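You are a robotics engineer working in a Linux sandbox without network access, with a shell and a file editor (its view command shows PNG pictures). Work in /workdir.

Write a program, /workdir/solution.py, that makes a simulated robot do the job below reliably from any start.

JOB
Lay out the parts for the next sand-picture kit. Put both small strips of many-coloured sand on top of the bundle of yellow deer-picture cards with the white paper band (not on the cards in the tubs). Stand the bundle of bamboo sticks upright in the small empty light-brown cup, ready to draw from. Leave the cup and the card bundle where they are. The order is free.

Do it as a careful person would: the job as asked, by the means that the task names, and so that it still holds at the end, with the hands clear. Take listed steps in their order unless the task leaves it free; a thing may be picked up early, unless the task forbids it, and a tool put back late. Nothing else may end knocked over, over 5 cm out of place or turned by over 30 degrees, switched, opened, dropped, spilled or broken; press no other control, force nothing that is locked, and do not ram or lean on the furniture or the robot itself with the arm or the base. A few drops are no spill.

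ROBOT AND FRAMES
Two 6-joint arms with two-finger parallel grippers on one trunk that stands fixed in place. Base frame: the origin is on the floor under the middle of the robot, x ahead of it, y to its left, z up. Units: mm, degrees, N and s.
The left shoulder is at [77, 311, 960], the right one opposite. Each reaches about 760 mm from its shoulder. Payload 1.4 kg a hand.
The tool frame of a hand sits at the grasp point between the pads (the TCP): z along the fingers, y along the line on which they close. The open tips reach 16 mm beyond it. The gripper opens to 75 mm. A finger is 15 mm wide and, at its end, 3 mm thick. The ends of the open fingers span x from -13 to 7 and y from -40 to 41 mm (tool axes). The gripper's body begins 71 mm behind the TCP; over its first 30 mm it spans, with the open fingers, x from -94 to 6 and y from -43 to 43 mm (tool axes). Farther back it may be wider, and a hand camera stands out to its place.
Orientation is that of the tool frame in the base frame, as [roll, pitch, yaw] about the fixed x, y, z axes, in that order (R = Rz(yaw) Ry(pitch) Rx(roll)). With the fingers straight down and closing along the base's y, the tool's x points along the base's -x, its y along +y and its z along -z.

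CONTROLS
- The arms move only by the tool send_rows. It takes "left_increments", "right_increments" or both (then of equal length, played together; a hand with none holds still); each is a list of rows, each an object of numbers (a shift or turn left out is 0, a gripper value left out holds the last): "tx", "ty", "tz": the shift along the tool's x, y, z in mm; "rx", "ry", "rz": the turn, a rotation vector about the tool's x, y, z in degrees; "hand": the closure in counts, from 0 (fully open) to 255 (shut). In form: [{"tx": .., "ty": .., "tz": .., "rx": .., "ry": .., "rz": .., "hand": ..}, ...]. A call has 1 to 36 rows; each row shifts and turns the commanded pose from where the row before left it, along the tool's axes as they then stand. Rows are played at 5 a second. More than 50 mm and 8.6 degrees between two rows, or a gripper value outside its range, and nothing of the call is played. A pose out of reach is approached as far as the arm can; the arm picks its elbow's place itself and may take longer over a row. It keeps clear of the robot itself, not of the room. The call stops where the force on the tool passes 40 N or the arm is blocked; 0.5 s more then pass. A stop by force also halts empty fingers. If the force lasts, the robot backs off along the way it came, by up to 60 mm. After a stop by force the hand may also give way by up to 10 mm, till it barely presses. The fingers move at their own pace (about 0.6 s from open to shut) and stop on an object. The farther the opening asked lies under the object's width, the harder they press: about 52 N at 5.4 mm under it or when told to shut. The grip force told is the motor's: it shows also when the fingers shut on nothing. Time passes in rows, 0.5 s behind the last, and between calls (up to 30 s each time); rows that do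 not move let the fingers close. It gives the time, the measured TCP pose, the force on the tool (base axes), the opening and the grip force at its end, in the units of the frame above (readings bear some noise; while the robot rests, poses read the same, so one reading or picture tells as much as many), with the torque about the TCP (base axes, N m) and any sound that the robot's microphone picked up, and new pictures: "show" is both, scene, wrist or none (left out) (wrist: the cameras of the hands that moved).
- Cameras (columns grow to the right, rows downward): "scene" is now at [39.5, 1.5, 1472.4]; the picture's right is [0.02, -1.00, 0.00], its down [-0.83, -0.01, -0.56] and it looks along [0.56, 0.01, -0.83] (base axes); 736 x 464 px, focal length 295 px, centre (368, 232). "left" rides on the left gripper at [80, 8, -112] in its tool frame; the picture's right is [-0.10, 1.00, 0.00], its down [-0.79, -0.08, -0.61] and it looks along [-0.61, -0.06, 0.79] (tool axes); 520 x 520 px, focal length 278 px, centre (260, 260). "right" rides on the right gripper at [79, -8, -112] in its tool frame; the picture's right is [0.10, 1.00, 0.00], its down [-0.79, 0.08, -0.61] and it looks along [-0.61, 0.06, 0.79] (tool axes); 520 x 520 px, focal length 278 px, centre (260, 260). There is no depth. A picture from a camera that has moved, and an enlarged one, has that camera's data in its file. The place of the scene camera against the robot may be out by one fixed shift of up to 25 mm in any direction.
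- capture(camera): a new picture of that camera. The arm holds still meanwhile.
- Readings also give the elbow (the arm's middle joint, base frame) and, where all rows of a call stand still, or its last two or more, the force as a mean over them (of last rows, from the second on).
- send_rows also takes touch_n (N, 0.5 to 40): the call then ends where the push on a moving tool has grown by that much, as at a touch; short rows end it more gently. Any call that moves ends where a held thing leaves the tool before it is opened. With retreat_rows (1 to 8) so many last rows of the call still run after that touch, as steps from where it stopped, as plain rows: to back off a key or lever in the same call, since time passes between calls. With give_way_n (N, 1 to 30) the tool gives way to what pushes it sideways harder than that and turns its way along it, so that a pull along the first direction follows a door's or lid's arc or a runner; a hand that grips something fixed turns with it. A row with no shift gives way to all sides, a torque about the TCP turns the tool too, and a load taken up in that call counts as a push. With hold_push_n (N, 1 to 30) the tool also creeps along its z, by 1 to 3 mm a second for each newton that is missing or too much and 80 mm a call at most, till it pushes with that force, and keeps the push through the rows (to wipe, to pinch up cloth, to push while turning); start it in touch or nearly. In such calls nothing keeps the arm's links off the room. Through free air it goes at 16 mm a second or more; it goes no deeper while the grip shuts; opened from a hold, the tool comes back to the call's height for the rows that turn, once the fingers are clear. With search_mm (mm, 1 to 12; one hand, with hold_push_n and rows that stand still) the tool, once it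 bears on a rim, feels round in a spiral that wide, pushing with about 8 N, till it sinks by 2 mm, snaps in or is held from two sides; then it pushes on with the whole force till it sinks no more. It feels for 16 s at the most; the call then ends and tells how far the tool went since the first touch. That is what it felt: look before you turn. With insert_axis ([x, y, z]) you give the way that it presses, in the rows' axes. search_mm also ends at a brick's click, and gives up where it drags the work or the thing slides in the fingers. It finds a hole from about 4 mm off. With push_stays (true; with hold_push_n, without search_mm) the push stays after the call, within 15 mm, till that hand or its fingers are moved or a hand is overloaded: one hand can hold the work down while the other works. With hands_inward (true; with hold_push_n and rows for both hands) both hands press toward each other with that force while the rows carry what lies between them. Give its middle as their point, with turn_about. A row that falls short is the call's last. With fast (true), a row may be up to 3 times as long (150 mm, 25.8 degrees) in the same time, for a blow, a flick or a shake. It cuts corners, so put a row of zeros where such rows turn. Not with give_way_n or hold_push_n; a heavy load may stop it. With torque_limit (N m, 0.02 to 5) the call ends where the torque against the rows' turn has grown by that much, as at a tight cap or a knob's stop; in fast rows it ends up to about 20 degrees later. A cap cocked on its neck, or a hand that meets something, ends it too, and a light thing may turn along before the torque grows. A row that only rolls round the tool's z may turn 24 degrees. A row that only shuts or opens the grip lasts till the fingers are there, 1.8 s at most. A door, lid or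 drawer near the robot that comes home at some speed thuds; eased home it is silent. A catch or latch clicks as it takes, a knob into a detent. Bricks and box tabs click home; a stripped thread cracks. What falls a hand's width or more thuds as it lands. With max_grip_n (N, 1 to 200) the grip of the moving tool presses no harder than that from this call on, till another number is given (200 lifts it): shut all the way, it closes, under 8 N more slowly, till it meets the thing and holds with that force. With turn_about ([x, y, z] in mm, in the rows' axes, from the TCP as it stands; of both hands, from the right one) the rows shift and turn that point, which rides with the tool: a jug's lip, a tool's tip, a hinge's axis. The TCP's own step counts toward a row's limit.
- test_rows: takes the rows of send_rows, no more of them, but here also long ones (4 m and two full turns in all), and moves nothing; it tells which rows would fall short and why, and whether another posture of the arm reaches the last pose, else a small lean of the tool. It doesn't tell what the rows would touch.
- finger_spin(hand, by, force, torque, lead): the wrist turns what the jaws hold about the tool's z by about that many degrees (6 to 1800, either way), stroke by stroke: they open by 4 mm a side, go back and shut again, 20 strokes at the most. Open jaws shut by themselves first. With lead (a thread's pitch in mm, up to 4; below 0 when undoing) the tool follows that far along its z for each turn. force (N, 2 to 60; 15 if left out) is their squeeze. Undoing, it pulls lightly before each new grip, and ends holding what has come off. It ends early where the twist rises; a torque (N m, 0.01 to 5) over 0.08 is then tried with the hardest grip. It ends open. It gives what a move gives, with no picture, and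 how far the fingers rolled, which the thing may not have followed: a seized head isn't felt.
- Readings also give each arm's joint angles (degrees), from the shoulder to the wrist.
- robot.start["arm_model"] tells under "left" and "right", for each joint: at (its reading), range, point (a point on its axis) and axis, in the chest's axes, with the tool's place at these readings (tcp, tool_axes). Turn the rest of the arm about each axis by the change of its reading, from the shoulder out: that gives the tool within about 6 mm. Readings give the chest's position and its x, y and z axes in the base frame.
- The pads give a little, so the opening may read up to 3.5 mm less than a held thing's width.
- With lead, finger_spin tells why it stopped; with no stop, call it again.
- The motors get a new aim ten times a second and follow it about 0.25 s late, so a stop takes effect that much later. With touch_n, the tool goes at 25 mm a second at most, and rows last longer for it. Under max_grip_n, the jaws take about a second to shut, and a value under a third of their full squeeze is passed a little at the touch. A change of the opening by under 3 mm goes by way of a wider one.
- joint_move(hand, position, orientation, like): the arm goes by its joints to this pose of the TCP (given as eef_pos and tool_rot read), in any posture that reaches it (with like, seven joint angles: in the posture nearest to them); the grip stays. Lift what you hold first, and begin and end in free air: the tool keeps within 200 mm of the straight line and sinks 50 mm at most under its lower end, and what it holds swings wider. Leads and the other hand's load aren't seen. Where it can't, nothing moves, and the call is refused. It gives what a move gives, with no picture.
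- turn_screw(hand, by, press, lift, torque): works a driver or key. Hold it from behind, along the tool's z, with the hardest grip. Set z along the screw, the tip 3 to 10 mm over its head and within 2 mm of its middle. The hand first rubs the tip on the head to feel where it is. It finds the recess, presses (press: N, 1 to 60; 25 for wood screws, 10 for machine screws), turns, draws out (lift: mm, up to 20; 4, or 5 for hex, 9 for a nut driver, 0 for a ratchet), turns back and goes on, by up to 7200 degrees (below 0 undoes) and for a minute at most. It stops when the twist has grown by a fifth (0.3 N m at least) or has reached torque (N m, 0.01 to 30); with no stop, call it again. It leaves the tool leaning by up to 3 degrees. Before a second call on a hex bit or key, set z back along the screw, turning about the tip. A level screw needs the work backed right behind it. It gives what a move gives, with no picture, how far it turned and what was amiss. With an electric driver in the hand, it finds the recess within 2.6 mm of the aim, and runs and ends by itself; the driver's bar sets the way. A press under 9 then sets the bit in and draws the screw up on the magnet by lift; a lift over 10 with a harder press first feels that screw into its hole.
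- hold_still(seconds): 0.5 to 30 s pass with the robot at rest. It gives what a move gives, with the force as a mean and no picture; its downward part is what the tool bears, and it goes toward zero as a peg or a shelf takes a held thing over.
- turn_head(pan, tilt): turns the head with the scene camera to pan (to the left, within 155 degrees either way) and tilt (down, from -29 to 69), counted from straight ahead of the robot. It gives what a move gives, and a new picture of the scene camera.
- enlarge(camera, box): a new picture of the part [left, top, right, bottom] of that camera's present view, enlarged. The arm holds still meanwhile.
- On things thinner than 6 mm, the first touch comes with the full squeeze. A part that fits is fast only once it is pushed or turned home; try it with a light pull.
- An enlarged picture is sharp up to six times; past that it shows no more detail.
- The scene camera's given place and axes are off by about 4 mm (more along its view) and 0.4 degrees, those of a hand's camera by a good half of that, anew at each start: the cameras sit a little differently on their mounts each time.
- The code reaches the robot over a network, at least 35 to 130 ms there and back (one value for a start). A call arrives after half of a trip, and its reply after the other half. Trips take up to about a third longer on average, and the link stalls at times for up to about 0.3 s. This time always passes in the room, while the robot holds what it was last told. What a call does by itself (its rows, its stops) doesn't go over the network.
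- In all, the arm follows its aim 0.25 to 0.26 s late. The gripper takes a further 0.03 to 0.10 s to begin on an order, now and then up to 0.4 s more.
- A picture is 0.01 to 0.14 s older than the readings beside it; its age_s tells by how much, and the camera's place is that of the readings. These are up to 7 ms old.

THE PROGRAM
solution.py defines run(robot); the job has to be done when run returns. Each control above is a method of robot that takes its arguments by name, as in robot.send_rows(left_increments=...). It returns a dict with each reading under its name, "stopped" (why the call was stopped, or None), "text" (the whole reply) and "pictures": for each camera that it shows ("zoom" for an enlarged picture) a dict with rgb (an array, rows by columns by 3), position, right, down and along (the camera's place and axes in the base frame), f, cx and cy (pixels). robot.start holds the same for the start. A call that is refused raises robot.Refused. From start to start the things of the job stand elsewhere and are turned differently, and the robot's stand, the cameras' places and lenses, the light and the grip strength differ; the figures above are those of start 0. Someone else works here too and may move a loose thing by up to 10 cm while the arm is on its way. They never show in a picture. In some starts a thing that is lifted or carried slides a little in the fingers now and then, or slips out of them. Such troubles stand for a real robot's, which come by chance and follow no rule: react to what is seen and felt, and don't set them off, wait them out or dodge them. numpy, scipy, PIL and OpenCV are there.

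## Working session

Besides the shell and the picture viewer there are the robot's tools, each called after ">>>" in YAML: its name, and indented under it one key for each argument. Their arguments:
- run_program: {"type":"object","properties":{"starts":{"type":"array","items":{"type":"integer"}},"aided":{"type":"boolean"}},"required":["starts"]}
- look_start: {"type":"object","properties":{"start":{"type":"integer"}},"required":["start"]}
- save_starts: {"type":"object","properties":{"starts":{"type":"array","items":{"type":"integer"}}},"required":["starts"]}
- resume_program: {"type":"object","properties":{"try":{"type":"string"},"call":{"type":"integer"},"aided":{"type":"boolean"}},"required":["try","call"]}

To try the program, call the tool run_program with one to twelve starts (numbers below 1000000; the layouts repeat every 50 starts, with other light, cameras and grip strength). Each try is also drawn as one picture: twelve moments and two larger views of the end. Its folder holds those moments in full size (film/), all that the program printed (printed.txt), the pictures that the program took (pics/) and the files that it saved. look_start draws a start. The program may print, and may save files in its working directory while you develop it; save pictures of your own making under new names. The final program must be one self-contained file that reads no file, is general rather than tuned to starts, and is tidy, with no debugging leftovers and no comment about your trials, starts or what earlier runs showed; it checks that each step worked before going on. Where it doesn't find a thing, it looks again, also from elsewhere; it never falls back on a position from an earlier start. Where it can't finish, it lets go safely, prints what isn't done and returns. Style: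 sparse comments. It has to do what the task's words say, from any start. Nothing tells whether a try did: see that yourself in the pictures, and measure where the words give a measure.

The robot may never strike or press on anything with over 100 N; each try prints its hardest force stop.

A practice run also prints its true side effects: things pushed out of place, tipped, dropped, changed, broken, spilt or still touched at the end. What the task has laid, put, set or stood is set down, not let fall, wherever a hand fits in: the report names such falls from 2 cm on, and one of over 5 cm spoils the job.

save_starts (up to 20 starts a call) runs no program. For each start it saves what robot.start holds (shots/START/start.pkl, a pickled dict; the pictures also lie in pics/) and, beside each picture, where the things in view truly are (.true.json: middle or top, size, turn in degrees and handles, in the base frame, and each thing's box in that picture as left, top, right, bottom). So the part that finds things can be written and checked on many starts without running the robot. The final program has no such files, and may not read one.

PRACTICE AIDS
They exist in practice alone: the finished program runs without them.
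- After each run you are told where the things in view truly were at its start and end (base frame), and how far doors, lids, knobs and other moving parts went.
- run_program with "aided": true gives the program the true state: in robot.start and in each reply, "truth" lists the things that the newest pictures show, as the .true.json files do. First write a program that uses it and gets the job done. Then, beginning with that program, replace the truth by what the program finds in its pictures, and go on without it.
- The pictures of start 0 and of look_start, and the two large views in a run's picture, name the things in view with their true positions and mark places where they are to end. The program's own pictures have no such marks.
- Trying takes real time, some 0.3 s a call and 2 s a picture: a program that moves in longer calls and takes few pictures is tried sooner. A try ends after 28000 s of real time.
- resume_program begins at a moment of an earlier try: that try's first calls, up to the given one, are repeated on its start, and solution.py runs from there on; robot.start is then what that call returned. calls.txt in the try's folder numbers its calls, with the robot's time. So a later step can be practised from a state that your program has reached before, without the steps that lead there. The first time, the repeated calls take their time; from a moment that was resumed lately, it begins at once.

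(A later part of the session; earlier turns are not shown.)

```bash
cd /workdir; ls; wc -l src/*.py; cat src/a_head.py; cat src/b_see.py
```

```text
base.py
build.py
data.py
dv.py
e1.py
e2.py
e3.py
e4.py
e5.py
kin.py
lib.py
mm.py
mont.py
pics
plot.py
probe_body.py
rows53.py
runs
shots
solution.py
src
src_v1
start0
summ.py
t1.py
t10.py
t11.py
t12.py
t13.py
t14.py
t15.py
t16.py
t17.py
t18.py
t19.py
t2.py
t20.py
t21.py
t22.py
t3.py
t4.py
t5.py
t6.py
t7.py
t8.py
t9.py
tbl.py
v
vis0.py
   75 src/a_head.py
  456 src/b_see.py
  402 src/c_arm.py
  195 src/d_plan.py
  215 src/e_job.py
   83 src/z_dev.py
 1426 total
"""Lay out a sand-picture kit: both sand strips onto the card bundle, the stick bundle into the cup.

All places are kept in a frame tied to the counter's tile joints. Every hand picture is aligned
to these joints, which tells where the hand truly is. Units: mm and degrees.
"""
import copy
from dataclasses import dataclass, replace
from functools import cached_property
from itertools import product

import cv2
import numpy as np
from scipy.optimize import least_squares
from scipy.spatial import cKDTree
from scipy.spatial.transform import Rotation

TABLE = 760.0
TILE = np.array([238.3, 228.6])
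UP = np.array([0.0, 0.0, 1.0])
CARDS = np.array([117.0, 76.0, 20.0])
STRIP = np.array([54.0, 23.0, 6.0])
POD_PITCH = 13.1
# Round things as (height, radius) pairs.
CUP = ((0.0, 19.0), (48.0, 22.3))
STICKS = ((4.0, 10.3), (42.0, 13.3), (54.0, 13.9))
CUP_HEIGHT, CUP_FLOOR, STICKS_HEIGHT, STICKS_WIDTH = 48.0, 4.0, 64.0, 30.0
NAMES = {"cards": "card bundle", "strip": "sand strip", "cup": "cup", "sticks": "stick bundle"}

SHOULDER = {"left": np.array([60.0, 300.0, 960.0]), "right": np.array([60.0, -300.0, 960.0])}
UPPER_ARM, FOREARM, ELBOW_BEND, WRIST = 264.0, 252.25, 13.76, 74.0
TOOL = np.array([44.0, 0.0, 166.3])
TIP = 16.0
OPEN, RELEASE = 75.0, 11.0
REACH = 800.0
JOINT_RANGE = np.array([[-140, 140], [-80, 112], [36, 170], [-84, 84], [-82, 82], [-112, 112]])
# How far each joint trails its command through friction, and the travel over which that builds up.
FRICTION = np.array([0.24, 0.85, 0.48, 0.35, 0.35, 0.37])
FRICTION_TRAVEL = np.array([0.25, 0.2, 0.5, 0.5, 0.35, 0.37])
SAG = np.array([0.0, 0.12, 0.0, 0.1, 0.0, 0.0])
PLATE = np.array([[-165.0, -432.0, 790.0], [165.0, 432.0, 856.0]])


def rot(axis, deg):
    c, s = np.cos(np.radians(deg)), np.sin(np.radians(deg))
    i, j = (axis + 1) % 3, (axis + 2) % 3
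    R = np.eye(3)
    R[i, i] = R[j, j] = c
    R[j, i], R[i, j] = s, -s
    return R


def turn(vector):
    return cv2.Rodrigues(np.radians(np.asarray(vector, float)))[0]


def turn_between(R0, R1):
    return Rotation.from_matrix(R1 @ R0.T).as_rotvec(degrees=True)


def level(heading):
    return np.array([np.cos(np.radians(heading)), np.sin(np.radians(heading)), 0.0])


def heading_of(v):
    return np.degrees(np.arctan2(v[1], v[0]))


def wrap(value, period=360.0):
    return (value + period / 2) % period - period / 2


def apart(a, b):
    return float(np.hypot(a[0] - b[0], a[1] - b[1]))


class View:
    """A picture with its camera's pose and its colour masks."""

    def __init__(self, picture):
        self.rgb, self.f = picture["rgb"], picture["f"]
        self.centre = np.array([picture["cx"], picture["cy"]], float)
        self.position = np.array(picture["position"], float)
        self.axes = np.stack([picture["right"], picture["down"], picture["along"]], 1)
        self.cover = False
        self.hsv = self.colours()
        self.joints = self.find_joints()

    def moved(self, R, t):
        view = copy.copy(self)
        view.position, view.axes = R @ self.position + t, R @ self.axes
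        return view

    def rays(self, uv):
        xy = (np.asarray(uv, float) - self.centre) / self.f
        return xy @ self.axes[:, :2].T + self.axes[:, 2]

    def on_plane(self, uv, z):
        d = self.rays(uv)
        return self.position + d * ((z - self.position[2]) / np.minimum(d[..., 2:], -0.02))

    def project(self, p):
        d = (np.asarray(p, float) - self.position) @ self.axes
        return self.centre + self.f * d[..., :2] / np.maximum(d[..., 2:], 5.0)

    def pixel_size(self, p):
        return max((p - self.position) @ self.axes[:, 2], 5.0) / self.f

    def shows(self, points):
        """The share of the points that lie in the picture and behind no dark part of the robot."""
        u, v = np.atleast_2d(self.project(points)).astype(int).T
        h, w = self.hidden.shape
        inside = (u >= 0) & (u < w) & (v >= 0) & (v < h)
        return np.mean(inside & ~self.hidden[v.clip(0, h - 1), u.clip(0, w - 1)])

    def colours(self):
        """Hue, saturation and brightness, with the white tiles as the reference."""
        image = cv2.GaussianBlur(self.rgb.astype(np.float32), (0, 0), 0.8)
        sample = image[::4, ::4].reshape(-1, 3)
        top, low = sample.max(1), sample.min(1)
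        pale = sample[(low > 85) & (top < 252) & (top - low < 0.18 * top)]
        white = np.median(pale / pale.mean(1, keepdims=True), 0) * np.median(pale) if len(pale) > 50 else 180.0
        return cv2.split(cv2.cvtColor((image / white).astype(np.float32), cv2.COLOR_RGB2HSV))

    def colour(self, hue, spread, low, high=1.0, bright=0.2):
        h, s, v = self.hsv
        return (abs(wrap(h - hue)) < spread) & (s > low) & (s <= high) & (v > bright)

    @cached_property
    def hidden(self):
        _, s, v = self.hsv
        return morph(((v < 0.47) & (s < 0.22)) | (v < 0.12), cv2.MORPH_OPEN, 3) | self.cover

    def silhouette(self, points):
        hull = cv2.convexHull(np.rint(self.project(points).clip(-5000, 5000) - 0.5).astype(np.int32))
        return cv2.fillConvexPoly(np.zeros(self.rgb.shape[:2], np.uint8), hull, 1) > 0

    def find_joints(self):
        """Sub-pixel points on thin dark lines between pale areas, and the lines' directions."""
        grey = cv2.GaussianBlur(np.log(self.rgb.astype(np.float32).mean(2) + 8), (0, 0), 1.5)
        gx, gy, gxx, gyy, gxy = (cv2.Sobel(grey, -1, i, j, scale=0.125 * (i + j))
                                 for i, j in ((1, 0), (0, 1), (2, 0), (0, 2), (1, 1)))
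        across = 0.5 * np.arctan2(2 * gxy, gxx - gyy)
        curve = (gxx + gyy) / 2 + np.hypot((gxx - gyy) / 2, gxy)
        nx, ny = np.cos(across), np.sin(across)
        shift = -(gx * nx + gy * ny) / np.maximum(curve, 1e-6)
        ridge = (curve > 0.004) & (abs(shift * nx) <= 0.55) & (abs(shift * ny) <= 0.55)
        v, u = np.nonzero(np.pad(ridge[7:-7, 7:-7], 7))
        normal = np.stack([nx[v, u], ny[v, u]], 1)
        uv = np.stack([u, v], 1) + normal * shift[v, u, None] + 0.5
        _, sat, val = self.hsv
        a, b = (tuple((uv + side * 5.5 * normal).astype(int).T[::-1]) for side in (1, -1))
        pale = (np.maximum(sat[a], sat[b]) < 0.14) & (val[a] > 0.48) & (abs(val[a] - val[b]) < 0.12 * val[a])
        return uv[pale], normal[pale] @ [[0, 1], [-1, 0]]


def morph(mask, operation, radius):
    size = 2 * int(round(radius)) + 1
    kernel = cv2.getStructuringElement(cv2.MORPH_ELLIPSE, (size, size))
    return cv2.morphologyEx(mask.astype(np.uint8), operation, kernel) > 0


def joints_on_table(view, within):
    uv, along = view.joints
    p = view.on_plane(uv, TABLE)
    d = view.on_plane(uv + along, TABLE) - p
    near = np.linalg.norm(p[:, :2] - view.position[:2], axis=1) < within
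    return uv[near], p[near], np.degrees(np.arctan2(d[near, 1], d[near, 0]))


def robust_fit(residuals, x, mean, information, scales, noise=1.0):
    """Gauss-Newton with a prior and outlier weights that tighten; gives x and its information."""
    for scale in scales:
        for _ in range(3):
            r = residuals(x)
            J = np.stack([(residuals(x + step) - r) / 1e-3 for step in np.eye(len(x)) * 1e-3], 1)
            w = (abs(J).max(1) < 500) / (1 + (r / scale) ** 2) ** 2 / (noise * scale) ** 2
            H = J.T @ (J * w[:, None]) + information
            x = x - np.linalg.solve(H, J.T @ (w * r) + information @ (x - mean))
    return x, H


class Tiles:
    """The lattice of tile joints as the scene camera sees it, and that camera's tilt and height."""

    def __init__(self, view):
        uv, p, direction = joints_on_table(view, 1000)
        angle = np.degrees(np.angle(np.exp(4j * np.radians(direction)).sum())) / 4
        for _ in range(3):
            off = wrap(direction - angle, 90)
            angle += np.median(off[abs(off) < 6])
        uv, p, direction = (a[abs(off) < 6] for a in (uv, p, direction))
        _, self.angle, self.phase, scale = max(
            self.vote(view, p, direction, a, s) for a in (angle, angle + 90) for s in np.arange(0.95, 1.05, 0.005))
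        family = self.family(direction)

        def residuals(x):
            self.angle, self.phase = x[0], x[1:3]
            R = turn([x[3], x[4], 0])
            self.correction = R, view.position - R @ view.position + x[5] * UP
            return self.misfit(view.moved(*self.correction), uv, family)

        x = np.array([self.angle, *self.phase, 0, 0, (scale - 1) * (view.position[2] - TABLE)])
        x, _ = robust_fit(residuals, x, x, np.diag(np.array([2, 20, 20, 0.4, 0.4, 10]) ** -2.0), (3, 1.5, 0.7), 5)
        good = abs(residuals(x)) < 1.2
        p = view.moved(*self.correction).on_plane(uv, TABLE)[:, :2]
        self.seen = []
        for k in (0, 1):
            points = p[good & (family == k)]
            dense = cKDTree(points).query_ball_point(points, 25, return_length=True) >= 12
            self.seen.append(cKDTree(points[dense]))

    @staticmethod
    def vote(view, p, direction, angle, scale):
        coordinates = (view.position + (p - view.position) * scale) @ rot(2, angle)
        family = (abs(wrap(direction - angle, 180)) < 45).astype(int)
        total, phase = 0, []
        for k in (0, 1):
            counts = np.histogram(coordinates[family == k, k] % TILE[k], 120, (0, TILE[k]))[0]
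            counts = sum(np.roll(counts, i) * (3 - abs(i)) for i in range(-2, 3))
            total += counts.max()
            phase.append((counts.argmax() + 0.5) * TILE[k] / 120)
        return total, angle, tuple(phase), scale

    def family(self, direction):
        return (abs(wrap(direction - self.angle, 180)) < 45).astype(int)

    def misfit(self, view, uv, family):
        """Pixel distances of points from the nearest joint of their family."""
        normal = rot(2, self.angle).T[family]
        d = view.on_plane(uv, TABLE) - view.position
        off = wrap(((d + view.position) * normal).sum(1) - np.asarray(self.phase)[family], TILE[family])
        return off * view.f / np.linalg.norm(d, axis=1) * -d[:, 2] / np.hypot(d[:, 2], (d * normal).sum(1))

    def align(self, view_at, mean, covariance):
        """The parameters with which view_at(parameters) fits the joints best, or None."""
        information, results = np.linalg.inv(covariance), []
        for scales in ((25, 12, 6, 3), (8, 4, 2)):
            x = mean
            for gate, steps in ((60, scales), (15, (2, 1))):
                uv, p, direction = joints_on_table(view_at(x), 700)
                family = self.family(direction)
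                distance = np.choose(family, [tree.query(p[:, :2])[0] for tree in self.seen])
                keep = (distance < gate) & (abs(wrap(direction - self.angle, 90)) < gate / 4 + 2)
                uv, family = uv[keep], family[keep]
                if len(uv) < 60:
                    break
                x, H = robust_fit(lambda y: self.misfit(view_at(y), uv, family), x, mean, information, steps, 4)
            else:
                good = abs(self.misfit(view_at(x), uv, family)) < 1.5
                surprise = (x - mean) @ information @ (x - mean)
                if good.sum() > 100 and surprise < 60:
                    results.append((good.sum() - surprise, x, np.linalg.inv(H)))
        return max(results, key=lambda r: r[0])[1:] if results else None


@dataclass(eq=False)
class Thing:
    """A thing's foot point and axes; round things have their axis as z."""
    kind: str
    foot: np.ndarray
    axes: np.ndarray
    score: float = 1.0
    seen: float = 1.0

    @property
    def heading(self):
        return heading_of(self.axes[:, 0])

    @property
    def upright(self):
        return self.axes[2, 2] > 0.8

    @property
    def middle(self):
        return self.foot + self.axes[:, 2] * SHAPES[self.kind][:, 2].max() / 2

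    @property
    def points(self):
        return self.foot + SHAPES[self.kind] @ self.axes.T

    def grown(self, factor):
        return self.middle + (self.points - self.middle) * factor

    def local(self, p):
        return (p - self.foot) @ self.axes


def box_shape(size):
    return np.array([[x, y, z] for x in (-0.5, 0.5) for y in (-0.5, 0.5) for z in (0, 1)]) * size


def round_shape(profile):
    return np.array([level(a) * r + z * UP for z, r in profile for a in range(0, 360, 15)])


SHAPES = {"cards": box_shape(CARDS), "strip": box_shape(STRIP), "cup": round_shape(CUP), "sticks": round_shape(STICKS)}


def standing(kind, x):
    return Thing(kind, np.array([x[0], x[1], TABLE]), rot(2, x[2] if len(x) > 2 else 0))


def lying_sticks(x):
    axes = rot(2, x[2]) @ rot(1, 88)
    return Thing("sticks", np.array([x[0], x[1], TABLE + 14]) - axes[:, 2] * STICKS[-1][0] / 2, axes)


def in_reach(p):
    return p[0] > 0 and min(apart(p, s) for s in SHOULDER.values()) < REACH


class Patch:
    """A coloured patch of a view, to be matched with a thing's silhouette."""

    def __init__(self, view, mask, hidden):
        self.view, self.mask = view, mask
        self.hidden = morph(hidden, cv2.MORPH_DILATE, 3)
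        self.hidden[:2] = self.hidden[-2:] = self.hidden[:, :2] = self.hidden[:, -2:] = True
        contours = cv2.findContours(mask.astype(np.uint8), cv2.RETR_EXTERNAL, cv2.CHAIN_APPROX_NONE)[0]
        edge = np.vstack(contours)[:, 0] if contours else np.zeros((0, 2), int)
        edge = edge[~self.hidden[edge[:, 1], edge[:, 0]]]
        self.edge = edge[::len(edge) // 250 + 1] + 0.5

    def hull(self, thing):
        uv = self.view.project(thing.points)
        return uv[cv2.convexHull(uv.astype(np.float32), returnPoints=False)[:, 0]]

    def misfit(self, thing):
        """How far each edge point lies outside the silhouette, in mm."""
        hull = self.hull(thing)
        normal = (np.roll(hull, -1, 0) - hull) @ [[0, -1], [1, 0]]
        normal /= np.linalg.norm(normal, axis=1, keepdims=True) + 1e-9
        outside = (self.edge @ normal.T - (hull * normal).sum(1)).max(1) + 0.5
        return outside * self.view.pixel_size(thing.middle)

    def rate(self, thing):
        """The thing with its overlap score and the share of it that is in view."""
        model, free = self.view.silhouette(thing.points), ~self.hidden
        area = cv2.contourArea(self.hull(thing).astype(np.float32))
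        score = (model & self.mask & free).sum() / max(((model | self.mask) & free).sum(), 1)
        return replace(thing, score=score, seen=(model & free).sum() / max(area, 1))

    def fit(self, make, starts):
        found = []
        for x in starts if len(self.edge) > 15 else ():
            for scale in (4, 1):
                x = least_squares(lambda y: self.misfit(make(y)), x, loss="cauchy", f_scale=scale, max_nfev=25).x
            found.append(self.rate(make(x)))
        return found


def blobs(view, mask, z, smallest, largest):
    """Connected parts of a mask whose area at height z is within bounds: (place, label), and the labels."""
    count, labels, stats, centres = cv2.connectedComponentsWithStats(mask.astype(np.uint8))
    parts = []
    for i in range(1, count):
        p = view.on_plane(centres[i] + 0.5, z)
        if stats[i, 4] >= 5 and smallest < stats[i, 4] * view.pixel_size(p) ** 2 < largest and in_reach(p):
            parts.append((p, i))
    return parts, labels


def filled(mask):
    contours = cv2.findContours(mask.astype(np.uint8), cv2.RETR_EXTERNAL, cv2.CHAIN_APPROX_SIMPLE)[0]
    return cv2.drawContours(np.zeros(mask.shape, np.uint8), contours, -1, 1, -1) > 0


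def convex(mask):
    v, u = np.nonzero(mask)
    hull = cv2.convexHull(np.stack([u, v], 1).astype(np.int32))
    return cv2.fillConvexPoly(np.zeros(mask.shape, np.uint8), hull, 1) > 0


def best(things, least):
    things = [t for t in things if t.score > least and t.seen > 0.12]
    return max(things, key=lambda t: t.score + 0.1 * t.seen, default=None)


def find_cards(view, cover=False):
    top = TABLE + CARDS[2]
    yellow = morph(view.colour(59, 13, 0.16, bright=0.12), cv2.MORPH_OPEN, 1)
    pods = morph(view.colour(59, 180, 0.25) & ~view.colour(59, 16, 0), cv2.MORPH_DILATE, 1)
    parts, labels = blobs(view, yellow, top, 15, 16000)
    found = []
    for seed, _ in blobs(view, yellow, top, 500, 16000)[0]:
        if any(apart(seed, t.foot) < 50 and t.score > 0.8 for t in found):
            continue
        mask = np.isin(labels, [i for p, i in parts if apart(p, seed) < 100])
        v, u = np.nonzero(mask)
        hull = cv2.convexHull(np.stack([u, v], 1).astype(np.int32))
        solid = cv2.fillConvexPoly(np.zeros(mask.shape, np.uint8), hull, 1) > 0
        patch = Patch(view, solid, view.hidden | cover)
        rim = morph(mask, cv2.MORPH_DILATE, 1.5)
        patch.edge = patch.edge[rim[tuple(patch.edge.astype(int).T[::-1])]]
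        flat = view.on_plane(hull[:, 0] + 0.5, top)[:, :2]
        edges = np.roll(flat, -1, 0) - flat
        longest = edges[np.argsort(-np.linalg.norm(edges, axis=1))[:3]]
        starts = []
        for heading in {round(heading_of(e) / 5) * 5 % 90 + quarter for e in longest for quarter in (0, 90)}:
            axes = rot(2, heading)[:2, :2]
            low, high = (flat @ axes).min(0), (flat @ axes).max(0)
            options = [{a + s / 2, b - s / 2} if b - a < s - 10 else {(a + b) / 2} for a, b, s in zip(low, high, CARDS)]
            starts += [[*(axes @ [a, b]), heading] for a in options[0] for b in options[1]]
        starts.sort(key=lambda x: -patch.rate(standing("cards", x)).score)
        for cards in patch.fit(lambda x: standing("cards", x), starts[:4]):
            band = cards.foot + np.array([[x, y, CARDS[2]] for x in (-6, 6) for y in range(-32, 33, 4)]) @ cards.axes.T
            u, v = view.project(band).astype(int).clip(0, np.array(mask.shape[::-1]) - 1).T
            in_view = ~(patch.hidden | pods)[v, u]
            if in_view.sum() < 8 or mask[v, u][in_view].mean() < 0.4:
                found.append(cards)
    return best(found, 0.75)


def wood_mask(view, size):
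    """The bamboo's strong orange-brown, with the gaps between single sticks closed."""
    mask = view.colour(24, 22, 0.44, bright=0.1)
    return filled(morph(morph(mask, cv2.MORPH_CLOSE, 1.2 / size), cv2.MORPH_OPEN, max(1.5 / size, 1)))


def near_size(view):
    return (view.position[2] - TABLE - 30) * 1.1 / view.f


def find_sticks(view):
    parts, labels = blobs(view, wood_mask(view, near_size(view)), TABLE + 30, 300, 4000)
    found = []
    for p, i in parts:
        patch = Patch(view, convex(labels == i), view.hidden)
        found += patch.fit(lambda x: standing("sticks", x), [p[:2]])
        v, u = np.nonzero(patch.mask)
        flat = view.on_plane(np.stack([u, v], 1), TABLE + 14)
        axis = np.linalg.eigh(np.cov(flat[:, :2].T))[1][:, 1]
        red = view.colour(4, 11, 0.45, bright=0.1)[v, u]
        if red.sum() > 3 and (flat[red].mean(0) - flat.mean(0))[:2] @ axis < 0:
            axis = -axis
        lying = patch.fit(lying_sticks, [[*flat.mean(0)[:2], heading_of(axis)]])
        found += [replace(t, score=t.score - 0.03) for t in lying]
    return best(found, 0.7)


def find_cup(view, cover=False):
    size = near_size(view)
    wood = morph(wood_mask(view, size), cv2.MORPH_DILATE, 2.5 / size)
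    brown = view.colour(27, 13, 0.115, 0.5, 0.3) & ~wood
    brown = filled(morph(morph(brown, cv2.MORPH_OPEN, max(0.8 / size, 1)), cv2.MORPH_CLOSE, 2 / size))
    parts, labels = blobs(view, brown, TABLE + 24, 120, 5000)
    foreign = morph(view.colour(27, 180, 0.2) & ~view.colour(27, 15, 0), cv2.MORPH_OPEN, 2)
    found = []
    for seed, _ in blobs(view, brown, TABLE + 24, 400, 5000)[0]:
        mask = np.isin(labels, [i for p, i in parts if apart(p, seed) < 45])
        found += Patch(view, mask, view.hidden | wood | foreign | cover).fit(lambda x: standing("cup", x), [seed[:2]])
    parts, labels = blobs(view, filled(brown | wood), TABLE + 24, 1200, 5000)
    for seed, i in parts:
        full = Patch(view, labels == i, view.hidden | foreign | cover).fit(lambda x: standing("cup", x), [seed[:2]])
        found += [replace(cup, score=cup.score - 0.1) for cup in full]
    return best(found, 0.72)


def on_cards(cards, p, margin=0.0):
    return cards is not None and bool(np.all(abs(cards.local(p)[..., :2]) < CARDS[:2] / 2 - margin))


def pod_rows(view, z):
    """Pixels of the red, green and blue pod of every strip that lies at about that height."""
    masks = (morph(view.colour(hue, spread, 0.25), cv2.MORPH_CLOSE, 3) for hue, spread in ((354, 16), (132, 24), (218, 18)))
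    red, green, blue = ([p for p, _ in blobs(view, mask, z, 14, 450)[0]] for mask in masks)
    rows = []
    for g in green:
        pairs = [(np.linalg.norm((r + 2 * b) / 3 - g) + abs(apart(r, b) - 3 * POD_PITCH) / 3, r, b)
                 for r in red if apart(r, g) < 40 for b in blue if apart(b, g) < 22]
        error, r, b = min(pairs, key=lambda pair: pair[0], default=(np.inf, None, None))
        if error < 6:
            rows.append(view.project(np.array([r, g, b])))
    return rows


def strip_at(view, row, z):
    r, g, b = view.on_plane(row, z + 3.5)
    middle = 0.43 * r + 0.21 * g + 0.36 * b
    return Thing("strip", np.array([middle[0], middle[1], z]), rot(2, heading_of(b - r)), apart(r, b) / 3 / POD_PITCH)


def find_strips(view, cards):
    """Strips on the bare counter or on the card bundle; those in a finished kit are left out."""
    strips = []
    for row in pod_rows(view, TABLE + 12):
        strip = strip_at(view, row, TABLE + CARDS[2])
        if not on_cards(cards, strip.foot):
            strip = strip_at(view, row, TABLE)
            ring = strip.foot + np.array([level(a) * [36, 20, 0] for a in range(0, 360, 15)]) @ strip.axes.T
            u, v = view.project(ring).astype(int).clip(0, np.array(view.rgb.shape[1::-1]) - 1).T
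            beside_cards = cards is not None and apart(cards.foot, strip.foot) < 110
            if view.colour(56, 16, 0.12)[v, u].mean() > 0.4 and not beside_cards:
                continue
        strips.append(strip)
    return strips


def coloured_share(view, points, cover, if_hidden):
    """How much of the outline of these points shows something other than the bare counter."""
    area = view.silhouette(points) & ~morph(view.hidden | cover, cv2.MORPH_DILATE, 3)
    coloured = view.colour(42, 30, 0.115) | view.colour(0, 180, 0.3)
    return coloured[area].mean() if area.sum() > 150 else if_hidden


def camera_shift(view, p, R):
    """How far the hand camera sits from its given place (tool axes), judged by the open fingertips."""
    grey = cv2.GaussianBlur(view.rgb.astype(np.float32).mean(2), (0, 0), 0.7)
    xs, ys = np.arange(-8, 19, 0.1), np.arange(27.5, 50, 0.1)
    x, y = np.meshgrid(xs, ys, indexing="ij")
    tips = []
    for sign in (1, -1):
        uv = view.project(p + np.stack([x, sign * y, np.full(x.shape, TIP)], -1) @ R.T) - 0.5
        image = cv2.remap(grey, uv.astype(np.float32), None, cv2.INTER_LINEAR)
        dark, light = np.percentile(image, [5, 70])
        labels = cv2.connectedComponents((image < (dark + light) / 2).astype(np.uint8))[1]
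        if light < 1.8 * dark or not labels[0].any():
            return None
        finger = labels == np.bincount(labels[0][labels[0] > 0]).argmax()
        end = np.nonzero(finger.sum(1) > 10)[0].max(initial=0)
        band = finger[max(end - 40, 0):end - 15]
        if not 50 < end < len(xs) - 5 or abs(band.sum(1).mean() - 50) > 8:
            return None
        tips.append([xs[end], sign * ys[np.nonzero(band)[1]].mean(), TIP])
    a, b = np.array(tips)
    if abs(a[0] - b[0]) > 1.3:
        return None
    camera = (view.position - p) @ R
    return np.array([5.7, 0, TIP]) - camera - ((a + b) / 2 - camera) * 80.9 / (a[1] - b[1])
```

```bash
cd /workdir; cat src/c_arm.py
```

```text
class Setback(Exception):
    """A step did not work out; the job goes on from a fresh look."""


@dataclass
class Pose:
    p: np.ndarray
    R: np.ndarray

    def shifted(self, up=0.0, back=0.0):
        return Pose(self.p + up * UP - back * self.R[:, 2], self.R)

    def carries(self, thing):
        """A thing given in tool axes, in the counter's frame."""
        return replace(thing, foot=self.p + self.R @ thing.foot, axes=self.R @ thing.axes)

    def grips(self, thing):
        """A thing given in the counter's frame, in tool axes."""
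        return replace(thing, foot=(thing.foot - self.p) @ self.R, axes=self.R.T @ thing.axes)


def forward(side, q):
    pitch = q[1] + q[2] + q[3]
    angles = np.radians([q[1], q[1] + q[2] - ELBOW_BEND, pitch])
    links = np.array([UPPER_ARM, FOREARM, WRIST])
    swing = rot(2, q[0])
    R = swing @ rot(1, pitch) @ rot(0, q[4]) @ rot(2, q[5])
    return Pose(SHOULDER[side] + swing @ [20 + links @ np.sin(angles), 0, links @ np.cos(angles)] + R @ TOOL, R)


def inverse(side, pose):
    """Joint angles with the elbow up; out of reach, those of the stretched arm."""
    w = pose.p - pose.R @ TOOL - SHOULDER[side]
    swing = heading_of(w)
    M = rot(2, -swing) @ pose.R
    pitch = np.arctan2(M[0, 2], M[2, 2]) % (2 * np.pi)
    r, z = np.hypot(w[0], w[1]) - 20 - WRIST * np.sin(pitch), w[2] - WRIST * np.cos(pitch)
    bend = np.arccos(np.clip((r * r + z * z - UPPER_ARM ** 2 - FOREARM ** 2) / (2 * UPPER_ARM * FOREARM), -1, 1))
    lift = np.arctan2(r, z) - np.arctan2(FOREARM * np.sin(bend), UPPER_ARM + FOREARM * np.cos(bend))
    q = np.degrees([0, lift, bend, pitch - lift - bend, -np.arcsin(M[1, 2]), np.arctan2(M[1, 0], M[1, 1])])
    return q + [swing, 0, ELBOW_BEND, -ELBOW_BEND, 0, 0]


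def fingertips_at(point, heading, lean):
    """The pose whose lowest fingertip edge is at the point; a positive lean tips the fingers toward heading."""
    R = rot(2, heading) @ rot(1, 180 - lean)
    p = point - R @ [-1.5, 0, TIP - 5]
    p[2] = point[2] - min((R @ [x, 0, TIP])[2] for x in (-7, 5.5))
    return Pose(p, R)


def grid(xs, ys, zs):
    return np.stack(np.meshgrid(xs, ys, zs), -1).reshape(-1, 3).astype(float)


# A finger's back edge and thickness at each tool z, and balls (x, y, z, radius) for the rest of the hand.
FINGER = np.array([[x, y, z] for z, back, thick in ((16, -7, 3), (10, -13, 4), (4, -18, 5), (-4, -25, 7), (-13, -33, 11),
                                                    (-24, -42, 17), (-37, -60, 26), (-48, -96, 27), (-58, -96, 27))
                   for x in np.linspace(back, 6, 2 + (6 - back) // 12) for y in (0, thick)])
BODY = np.vstack([np.c_[grid(np.linspace(-90, 2, 6), np.linspace(-40, 40, 5), [-62, -85]), np.full(60, 10)],
                  np.c_[grid([0, 25, 50, 70], [-8, 8], [-118]), np.full(8, 12)],
                  [[87, -8, -120, 22], [87, 8, -120, 22], [-44, 0, -115, 36], [-44, 0, -166, 62]]])


def hand_balls(pose, opening, load=None):
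    finger = FINGER + [0, opening / 2, 0]
    balls = np.vstack([np.pad(np.vstack([finger, finger * [1, -1, 1]]), ((0, 0), (0, 1))), BODY])
    if load is not None:
        balls = np.vstack([balls, np.pad(load.foot + solid_points(load.kind) @ load.axes.T, ((0, 0), (0, 1)))])
    return pose.p + balls[:, :3] @ pose.R.T, balls[:, 3]


def solid_points(kind):
    if kind == "strip":
        return grid(np.linspace(-0.5, 0.5, 5), [-0.5, 0, 0.5], [0, 1]) * STRIP
    return round_shape(((0, 13), (20, 14), (40, 15.5), (STICKS_HEIGHT, 15.5)))[::3]


def outside(excess):
    return np.linalg.norm(np.maximum(excess, 0), axis=1) + np.minimum(excess.max(1), 0)


def distance_to(thing, points):
    q = thing.local(points)
    if thing.kind in ("cards", "strip"):
        size = CARDS if thing.kind == "cards" else STRIP
        return outside(abs(q - size[2] / 2 * UP) - size / 2)
    radius, height = (CUP[-1][1], CUP_HEIGHT) if thing.kind == "cup" else (STICKS_WIDTH / 2, STICKS_HEIGHT)
    return outside(np.stack([np.hypot(q[:, 0], q[:, 1]) - radius, abs(q[:, 2] - height / 2) - height / 2], 1))


class Scene:
    """What is known to lie on the counter."""
    CELL, CORNER, CLUTTER_HEIGHT = 3.0, np.array([-100.0, -900.0]), 14.0

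    def __init__(self):
        self.cards = self.cup = self.sticks = self.dropped = None
        self.strips, self.places = [], []
        self.clutter = np.full((350, 600), 999.0)

    @property
    def things(self):
        return [t for t in (self.cards, self.cup, self.sticks, *self.strips) if t is not None]

    @property
    def missing(self):
        return [kind for kind in ("cards", "cup", "sticks") if getattr(self, kind) is None] + ["strip"] * (2 - len(self.strips))

    @property
    def out_of_place(self):
        """The sticks and strips that are not at their goal, or got there only by falling."""
        things = [t for t in (self.sticks, *self.strips) if t is not None]
        alike = [t for t in things if self.dropped is not None and t.kind == self.dropped.kind]
        fallen = min(alike, key=lambda t: apart(t.foot, self.dropped.foot), default=None)
        return [t for t in things if t is fallen or not self.is_at_goal(t)]

    def goal_of(self, thing):
        return self.cards if thing.kind == "strip" else self.cup

    def support(self, thing):
        """The cards or the cup, if the thing rests on or in them."""
        goal = self.goal_of(thing)
        return goal if goal is not None and thing.upright and distance_to(goal, thing.foot[None])[0] < 0.5 else None

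    def is_at_goal(self, thing):
        if thing.kind == "sticks":
            return self.support(thing) is not None and apart(thing.foot, self.cup.foot) < 13
        return on_cards(self.cards, thing.points, -6) and all(strip_gap(thing, s) > -5 for s in self.strips if s is not thing)

    def seat_sticks(self):
        if self.sticks is not None and self.support(self.sticks) is not None:
            self.sticks.foot[2] = TABLE + CUP_FLOOR

    def add(self, thing):
        if thing.kind == "strip":
            self.strips.append(thing)
        else:
            self.sticks = thing

    def remove(self, thing):
        self.strips = [s for s in self.strips if s is not thing]
        self.sticks = None if thing is self.sticks else self.sticks
        if self.dropped is not None and self.dropped.kind == thing.kind:
            self.dropped = None

    def observe(self, views):
        """Fill in what is missing from the last of these views; the first is the head's."""
        self.cards = self.cards or find_cards(views[-1])
        self.cup = self.cup or find_cup(views[-1])
        self.sticks = self.sticks or find_sticks(views[-1])
        self.seat_sticks()
        self.strips = []
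        for view in views:
            self.strips += [s for s in find_strips(view, self.cards) if all(apart(s.foot, t.foot) > 14 for t in self.strips)]
        self.strips = sorted(self.strips, key=lambda s: apart(s.foot, (self.cards or s).foot))[:2]
        self.places += [t.foot for t in self.things if all(apart(t.foot, p) > 30 for p in self.places)]
        self.map_clutter(views[0])

    def map_clutter(self, view):
        """Distances from whatever else is coloured or dark on the counter."""
        rows, columns = np.indices(self.clutter.shape)
        points = np.stack([rows * self.CELL + self.CORNER[0], columns * self.CELL + self.CORNER[1], 0 * rows + TABLE], -1)
        own = sum(view.silhouette(t.grown(1.25)) for t in self.things) + view.cover
        _, s, v = view.hsv
        uv = view.project(points).astype(np.float32)
        coloured, dark = (cv2.remap(morph(m & (own == 0), cv2.MORPH_OPEN, 2).astype(np.uint8), uv, None, cv2.INTER_NEAREST) > 0
                          for m in ((s > 0.25) & (v > 0.25), v < 0.3))
        free = ~(coloured | (dark & (points[..., 0] > 280)))
        self.clutter = (cv2.distanceTransform(free.astype(np.uint8), cv2.DIST_L2, 5) - 0.5) * self.CELL

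    def room_at(self, points):
        cells = np.rint((points[..., :2] - self.CORNER) / self.CELL).astype(int).clip(0, np.array(self.clutter.shape) - 1)
        return self.clutter[cells[..., 0], cells[..., 1]]


class Arm:
    """One arm, with a running estimate of how its joints and base differ from their readings."""

    def __init__(self, link, side, scene):
        self.link, self.side, self.scene = link, side, scene
        self.offsets = np.zeros(9)
        self.covariance = np.diag(np.array([2.5] * 6 + [15, 15, 8]) ** 2)
        self.lead = np.zeros(6)
        self.shifts, self.failed = [], []
        self.load = self.aim = None
        self.held_width, self.has_looked = 0.0, False
        self.parked = np.array([95.0 if side == "left" else -95.0, -10, 100, 80, 0, 0])

    def read(self, name):
        return self.link.readings[f"{self.side}_{name}"]

    @property
    def joints(self):
        R = Rotation.from_euler("xyz", self.read("tool_rot"), degrees=True).as_matrix()
        return inverse(self.side, Pose(np.array(self.read("eef_pos")), R))

    @property
    def opening(self):
        return self.read("opening")

    @property
    def pose(self):
        return self.pose_at(self.joints)

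    def pose_at(self, q, offsets=None):
        offsets = self.offsets if offsets is None else offsets
        pose = forward(self.side, q + offsets[:6])
        return Pose(pose.p + offsets[6:], pose.R)

    def solve(self, pose):
        return inverse(self.side, Pose(pose.p - self.offsets[6:], pose.R)) - self.offsets[:6]

    def leeway(self, pose):
        """Degrees left to the nearest joint limit; negative out of reach."""
        q = self.solve(pose)
        bend = q[2] + self.offsets[2] - JOINT_RANGE[2, 0] + 4
        return min((q - JOINT_RANGE[:, 0]).min(), (JOINT_RANGE[:, 1] - q).min(), bend)

    def own_room(self, pose, opening, load=None):
        """The hand's distance from the robot's base plate and shoulders, both as it is and as the robot reads it."""
        if pose.p[0] > 480:
            return 99.0
        poses = Pose(pose.p - self.offsets[6:], pose.R), forward(self.side, self.solve(pose))
        points, radii = (np.concatenate(parts) for parts in zip(*(hand_balls(p, opening, load) for p in poses)))
        plate = outside(abs(points - PLATE.mean(0)) - (PLATE[1] - PLATE[0]) / 2)
        shoulders = [np.maximum(np.hypot(*(points - s)[:, :2].T) - 60, abs(points[:, 2] - 950) - 100) for s in SHOULDER.values()]
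        return (np.min([plate, *shoulders], 0) - radii).min() - 5

    def clearance(self, pose, opening, ignore=(), load=None, floor=False):
        """The hand's distance from everything known; the fingertips may touch the counter unless floor is set."""
        points, radii = hand_balls(pose, opening, load)
        height = points[:, 2] - TABLE
        distances = [np.maximum(self.scene.room_at(points), height - Scene.CLUTTER_HEIGHT),
                     np.where(floor | (np.linalg.norm(points - pose.p, axis=1) > 62), height, 99)]
        distances += [distance_to(t, points) for t in self.scene.things if t not in ignore]
        return min((np.min(distances, 0) - radii).min(), self.own_room(pose, opening, load))

    def rows(self, path, speed):
        """Increments along a path of joint angles, eased at both ends."""
        dense = np.vstack([np.linspace(a, b, 12, endpoint=False) for a, b in zip(path, path[1:])] + [path[-1]])
        poses = [forward(self.side, q) for q in dense]
        cost = np.cumsum([0] + [max(np.linalg.norm(b.p - a.p) / speed, np.linalg.norm(turn_between(a.R, b.R)) / 7.5) + 1e-9
                                for a, b in zip(poses, poses[1:])])
        count = int(np.ceil(cost[-1]))
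        weights = np.r_[0.5, np.ones(count - 1), 0.5] if count > 1 else np.ones(1)
        marks = np.r_[0, np.cumsum(weights)] * cost[-1] / weights.sum()
        poses = [forward(self.side, np.array([np.interp(m, cost, column) for column in dense.T])) for m in marks]
        steps = [[*((b.p - a.p) @ a.R), *(turn_between(a.R, b.R) @ a.R)] for a, b in zip(poses, poses[1:])]
        return [dict(zip(("tx", "ty", "tz", "rx", "ry", "rz"), map(float, step))) for step in steps]

    def send(self, rows, opening=None, **options):
        if opening is not None:
            rows[0]["hand"] = int(np.clip(round(255 * (1 - opening / OPEN)), 0, 255))
        for i in range(0, len(rows), 36):
            reply = self.link.call("send_rows", **{f"{self.side}_increments": rows[i:i + 36]}, **options)
            if reply["stopped"]:
                break
        return reply

    def check(self, reply):
        if self.load is not None and self.opening < self.held_width - 6:
            self.scene.dropped, self.load, self.aim = self.pose.carries(self.load), None, None
            raise Setback(f"the {NAMES[self.scene.dropped.kind]} slipped out of the fingers")
        if reply["stopped"] or "out of reach" in reply["text"]:
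            self.lead = np.zeros(6)
            raise Setback(f"the {self.side} arm was stopped: {reply['stopped'] or 'out of reach'}")

    def move(self, path, speed, opening=None):
        """Through these joint angles; the command leads each joint by what its friction holds back."""
        start, path = self.joints, np.clip(path, *(JOINT_RANGE + [-3, 3]).T)
        commands = [start + self.lead]
        for a, b in zip([start, *path], path):
            lead = FRICTION * np.tanh((b - a) / FRICTION_TRAVEL) - SAG
            commands += [a + lead, b + lead]
        reply = self.send(self.rows(commands, speed), opening)
        self.lead = lead + 0.75 * (path[-1] - self.joints)
        self.check(reply)

    def line(self, goal, opening=None):
        self.move([self.solve(goal)], 10.0, opening)

    def settle(self, goal, across=1.5, vertical=2.0):
        for _ in range(5):
            error = goal.p - self.pose.p
            if np.hypot(*error[:2]) < across and abs(error[2]) < vertical:
                return
            self.line(goal)
        if np.linalg.norm(goal.p - self.pose.p) > 3 * max(across, vertical):
            raise Setback(f"the {self.side} hand does not settle")

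    def lower(self, goal, step=10.0):
        """Straight down in short steps; gives the height over the goal at which the hand came to rest."""
        while (height := self.pose.p[2] - goal.p[2]) > 1.2:
            self.line(goal.shifted(max(height - step, 0) if height > step + 3 else 0))
            if height - (self.pose.p[2] - goal.p[2]) < 0.3 * min(height, step):
                break
        return self.pose.p[2] - goal.p[2]

    def path_is_clear(self, path, opening, margin):
        ends = [self.clearance(self.pose_at(q), opening, load=self.load, floor=True) for q in (path[0], path[-1])]
        dense = np.vstack([np.linspace(a, b, 2 + int(abs(b - a).max() / 2)) for a, b in zip(path, path[1:])])
        poses = [self.pose_at(q) for q in dense]
        for pose in poses:
            needed = min(margin, *(c - 3 + 0.25 * np.linalg.norm(pose.p - end.p) for c, end in zip(ends, (poses[0], poses[-1]))))
            if self.clearance(pose, opening, load=self.load, floor=True) < needed:
                return False
        return True

    def above(self, pose, height, opening):
        """A reachable pose that much higher: straight up, or else partly back along the fingers."""
        for back in (0, 0.25, 0.5, 0.75, 1):
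            higher = pose.shifted(height * (1 + back * pose.R[2, 2]), height * back)
            if self.leeway(higher) > 0 and self.own_room(higher, opening) > 0:
                return higher
        return self.pose_at((self.solve(pose) - np.array([0, 0.15, 0, 0, 0, 0]) * height).clip(*JOINT_RANGE.T))

    def lift(self, height, straight=16.0):
        clear = self.pose.shifted(straight)
        self.move([self.solve(clear), self.solve(self.above(clear, height - straight, self.opening))], 10.0)

    def route(self, goal, opening):
        def raised(q, height):
            return self.solve(self.above(self.pose_at(q), height, opening))

        start = self.joints
        options = [[]]
        for height in (25, 55, 90, 140):
            a, b = raised(start, height), raised(goal, height)
            options += [[a, b], [a, raised((a + b) / 2, height), b]]
        a, b = raised(start, 50), raised(goal, 50)
        for lift, bend, wrist in ((20, 85, 65), (0, 90, 60)):
            c, d = (np.array([q[0], lift, bend, wrist, 0, q[5]]) for q in (start, goal))
            options += [[a, c, b], [a, d, b], [a, c, d, b]]
        for margin in (28, 15, 5):
            for via in options:
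                if self.path_is_clear([start, *via, goal], opening, margin):
                    return [start, *via, goal]
        raise Setback(f"the {self.side} arm has no clear way")

    def travel(self, goal, opening=None):
        q = self.solve(goal) if isinstance(goal, Pose) else goal
        path = self.route(q, max(self.opening, opening or 0))
        self.move(path[1:], 40.0 if self.load is None else 28.0, opening)
        if np.linalg.norm(self.pose.p - self.pose_at(q).p) > 45:
            raise Setback(f"the {self.side} arm did not get there")

    def park(self):
        if abs(self.joints - self.parked).max() > 12:
            self.travel(self.parked)

    def look(self):
        """A hand picture, placed by the tile joints; this also corrects the arm's offsets."""
        reply = self.send([{}], show="wrist")
        self.check(reply)
        view, q = View(reply["pictures"][self.side]), self.joints
        read = forward(self.side, q)
        if self.opening > OPEN - 1 and (shift := camera_shift(view, read.p, read.R)) is not None:
            self.shifts.append(shift)
        if self.shifts:
            view.position += read.R @ np.median(self.shifts, 0)

        def view_at(offsets):
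            true = self.pose_at(q, offsets)
            R = true.R @ read.R.T
            return view.moved(R, true.p - R @ read.p)

        drift = np.diag(np.array([0.3, 0.4, 0.5, 0.8, 0.4, 0.4, 1, 1, 1]) ** 2)
        result = self.link.tiles.align(view_at, self.offsets, self.covariance + drift)
        if result is not None:
            self.offsets, self.covariance = result
        self.has_looked = self.aligned = result is not None
        return view_at(self.offsets)

    def set_opening(self, opening):
        self.send([{}], opening)

    def release(self):
        self.load = None
        self.set_opening(self.opening + RELEASE + 2)

    def grip(self, force, low, high):
        self.send([{}], 0, max_grip_n=force)
        self.send([{}])
        self.held_width = self.opening
        return low < self.opening < high


class Link:
    """The robot, with its latest readings."""

    def __init__(self, robot):
        self.robot, self.readings, self.tiles = robot, dict(robot.start), None

    def call(self, name, **arguments):
        try:
            reply = getattr(self.robot, name)(**arguments)
        except self.robot.Refused as refusal:
            raise Setback(f"{name} was refused: {refusal}") from None
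        self.readings.update(reply)
        return reply
```

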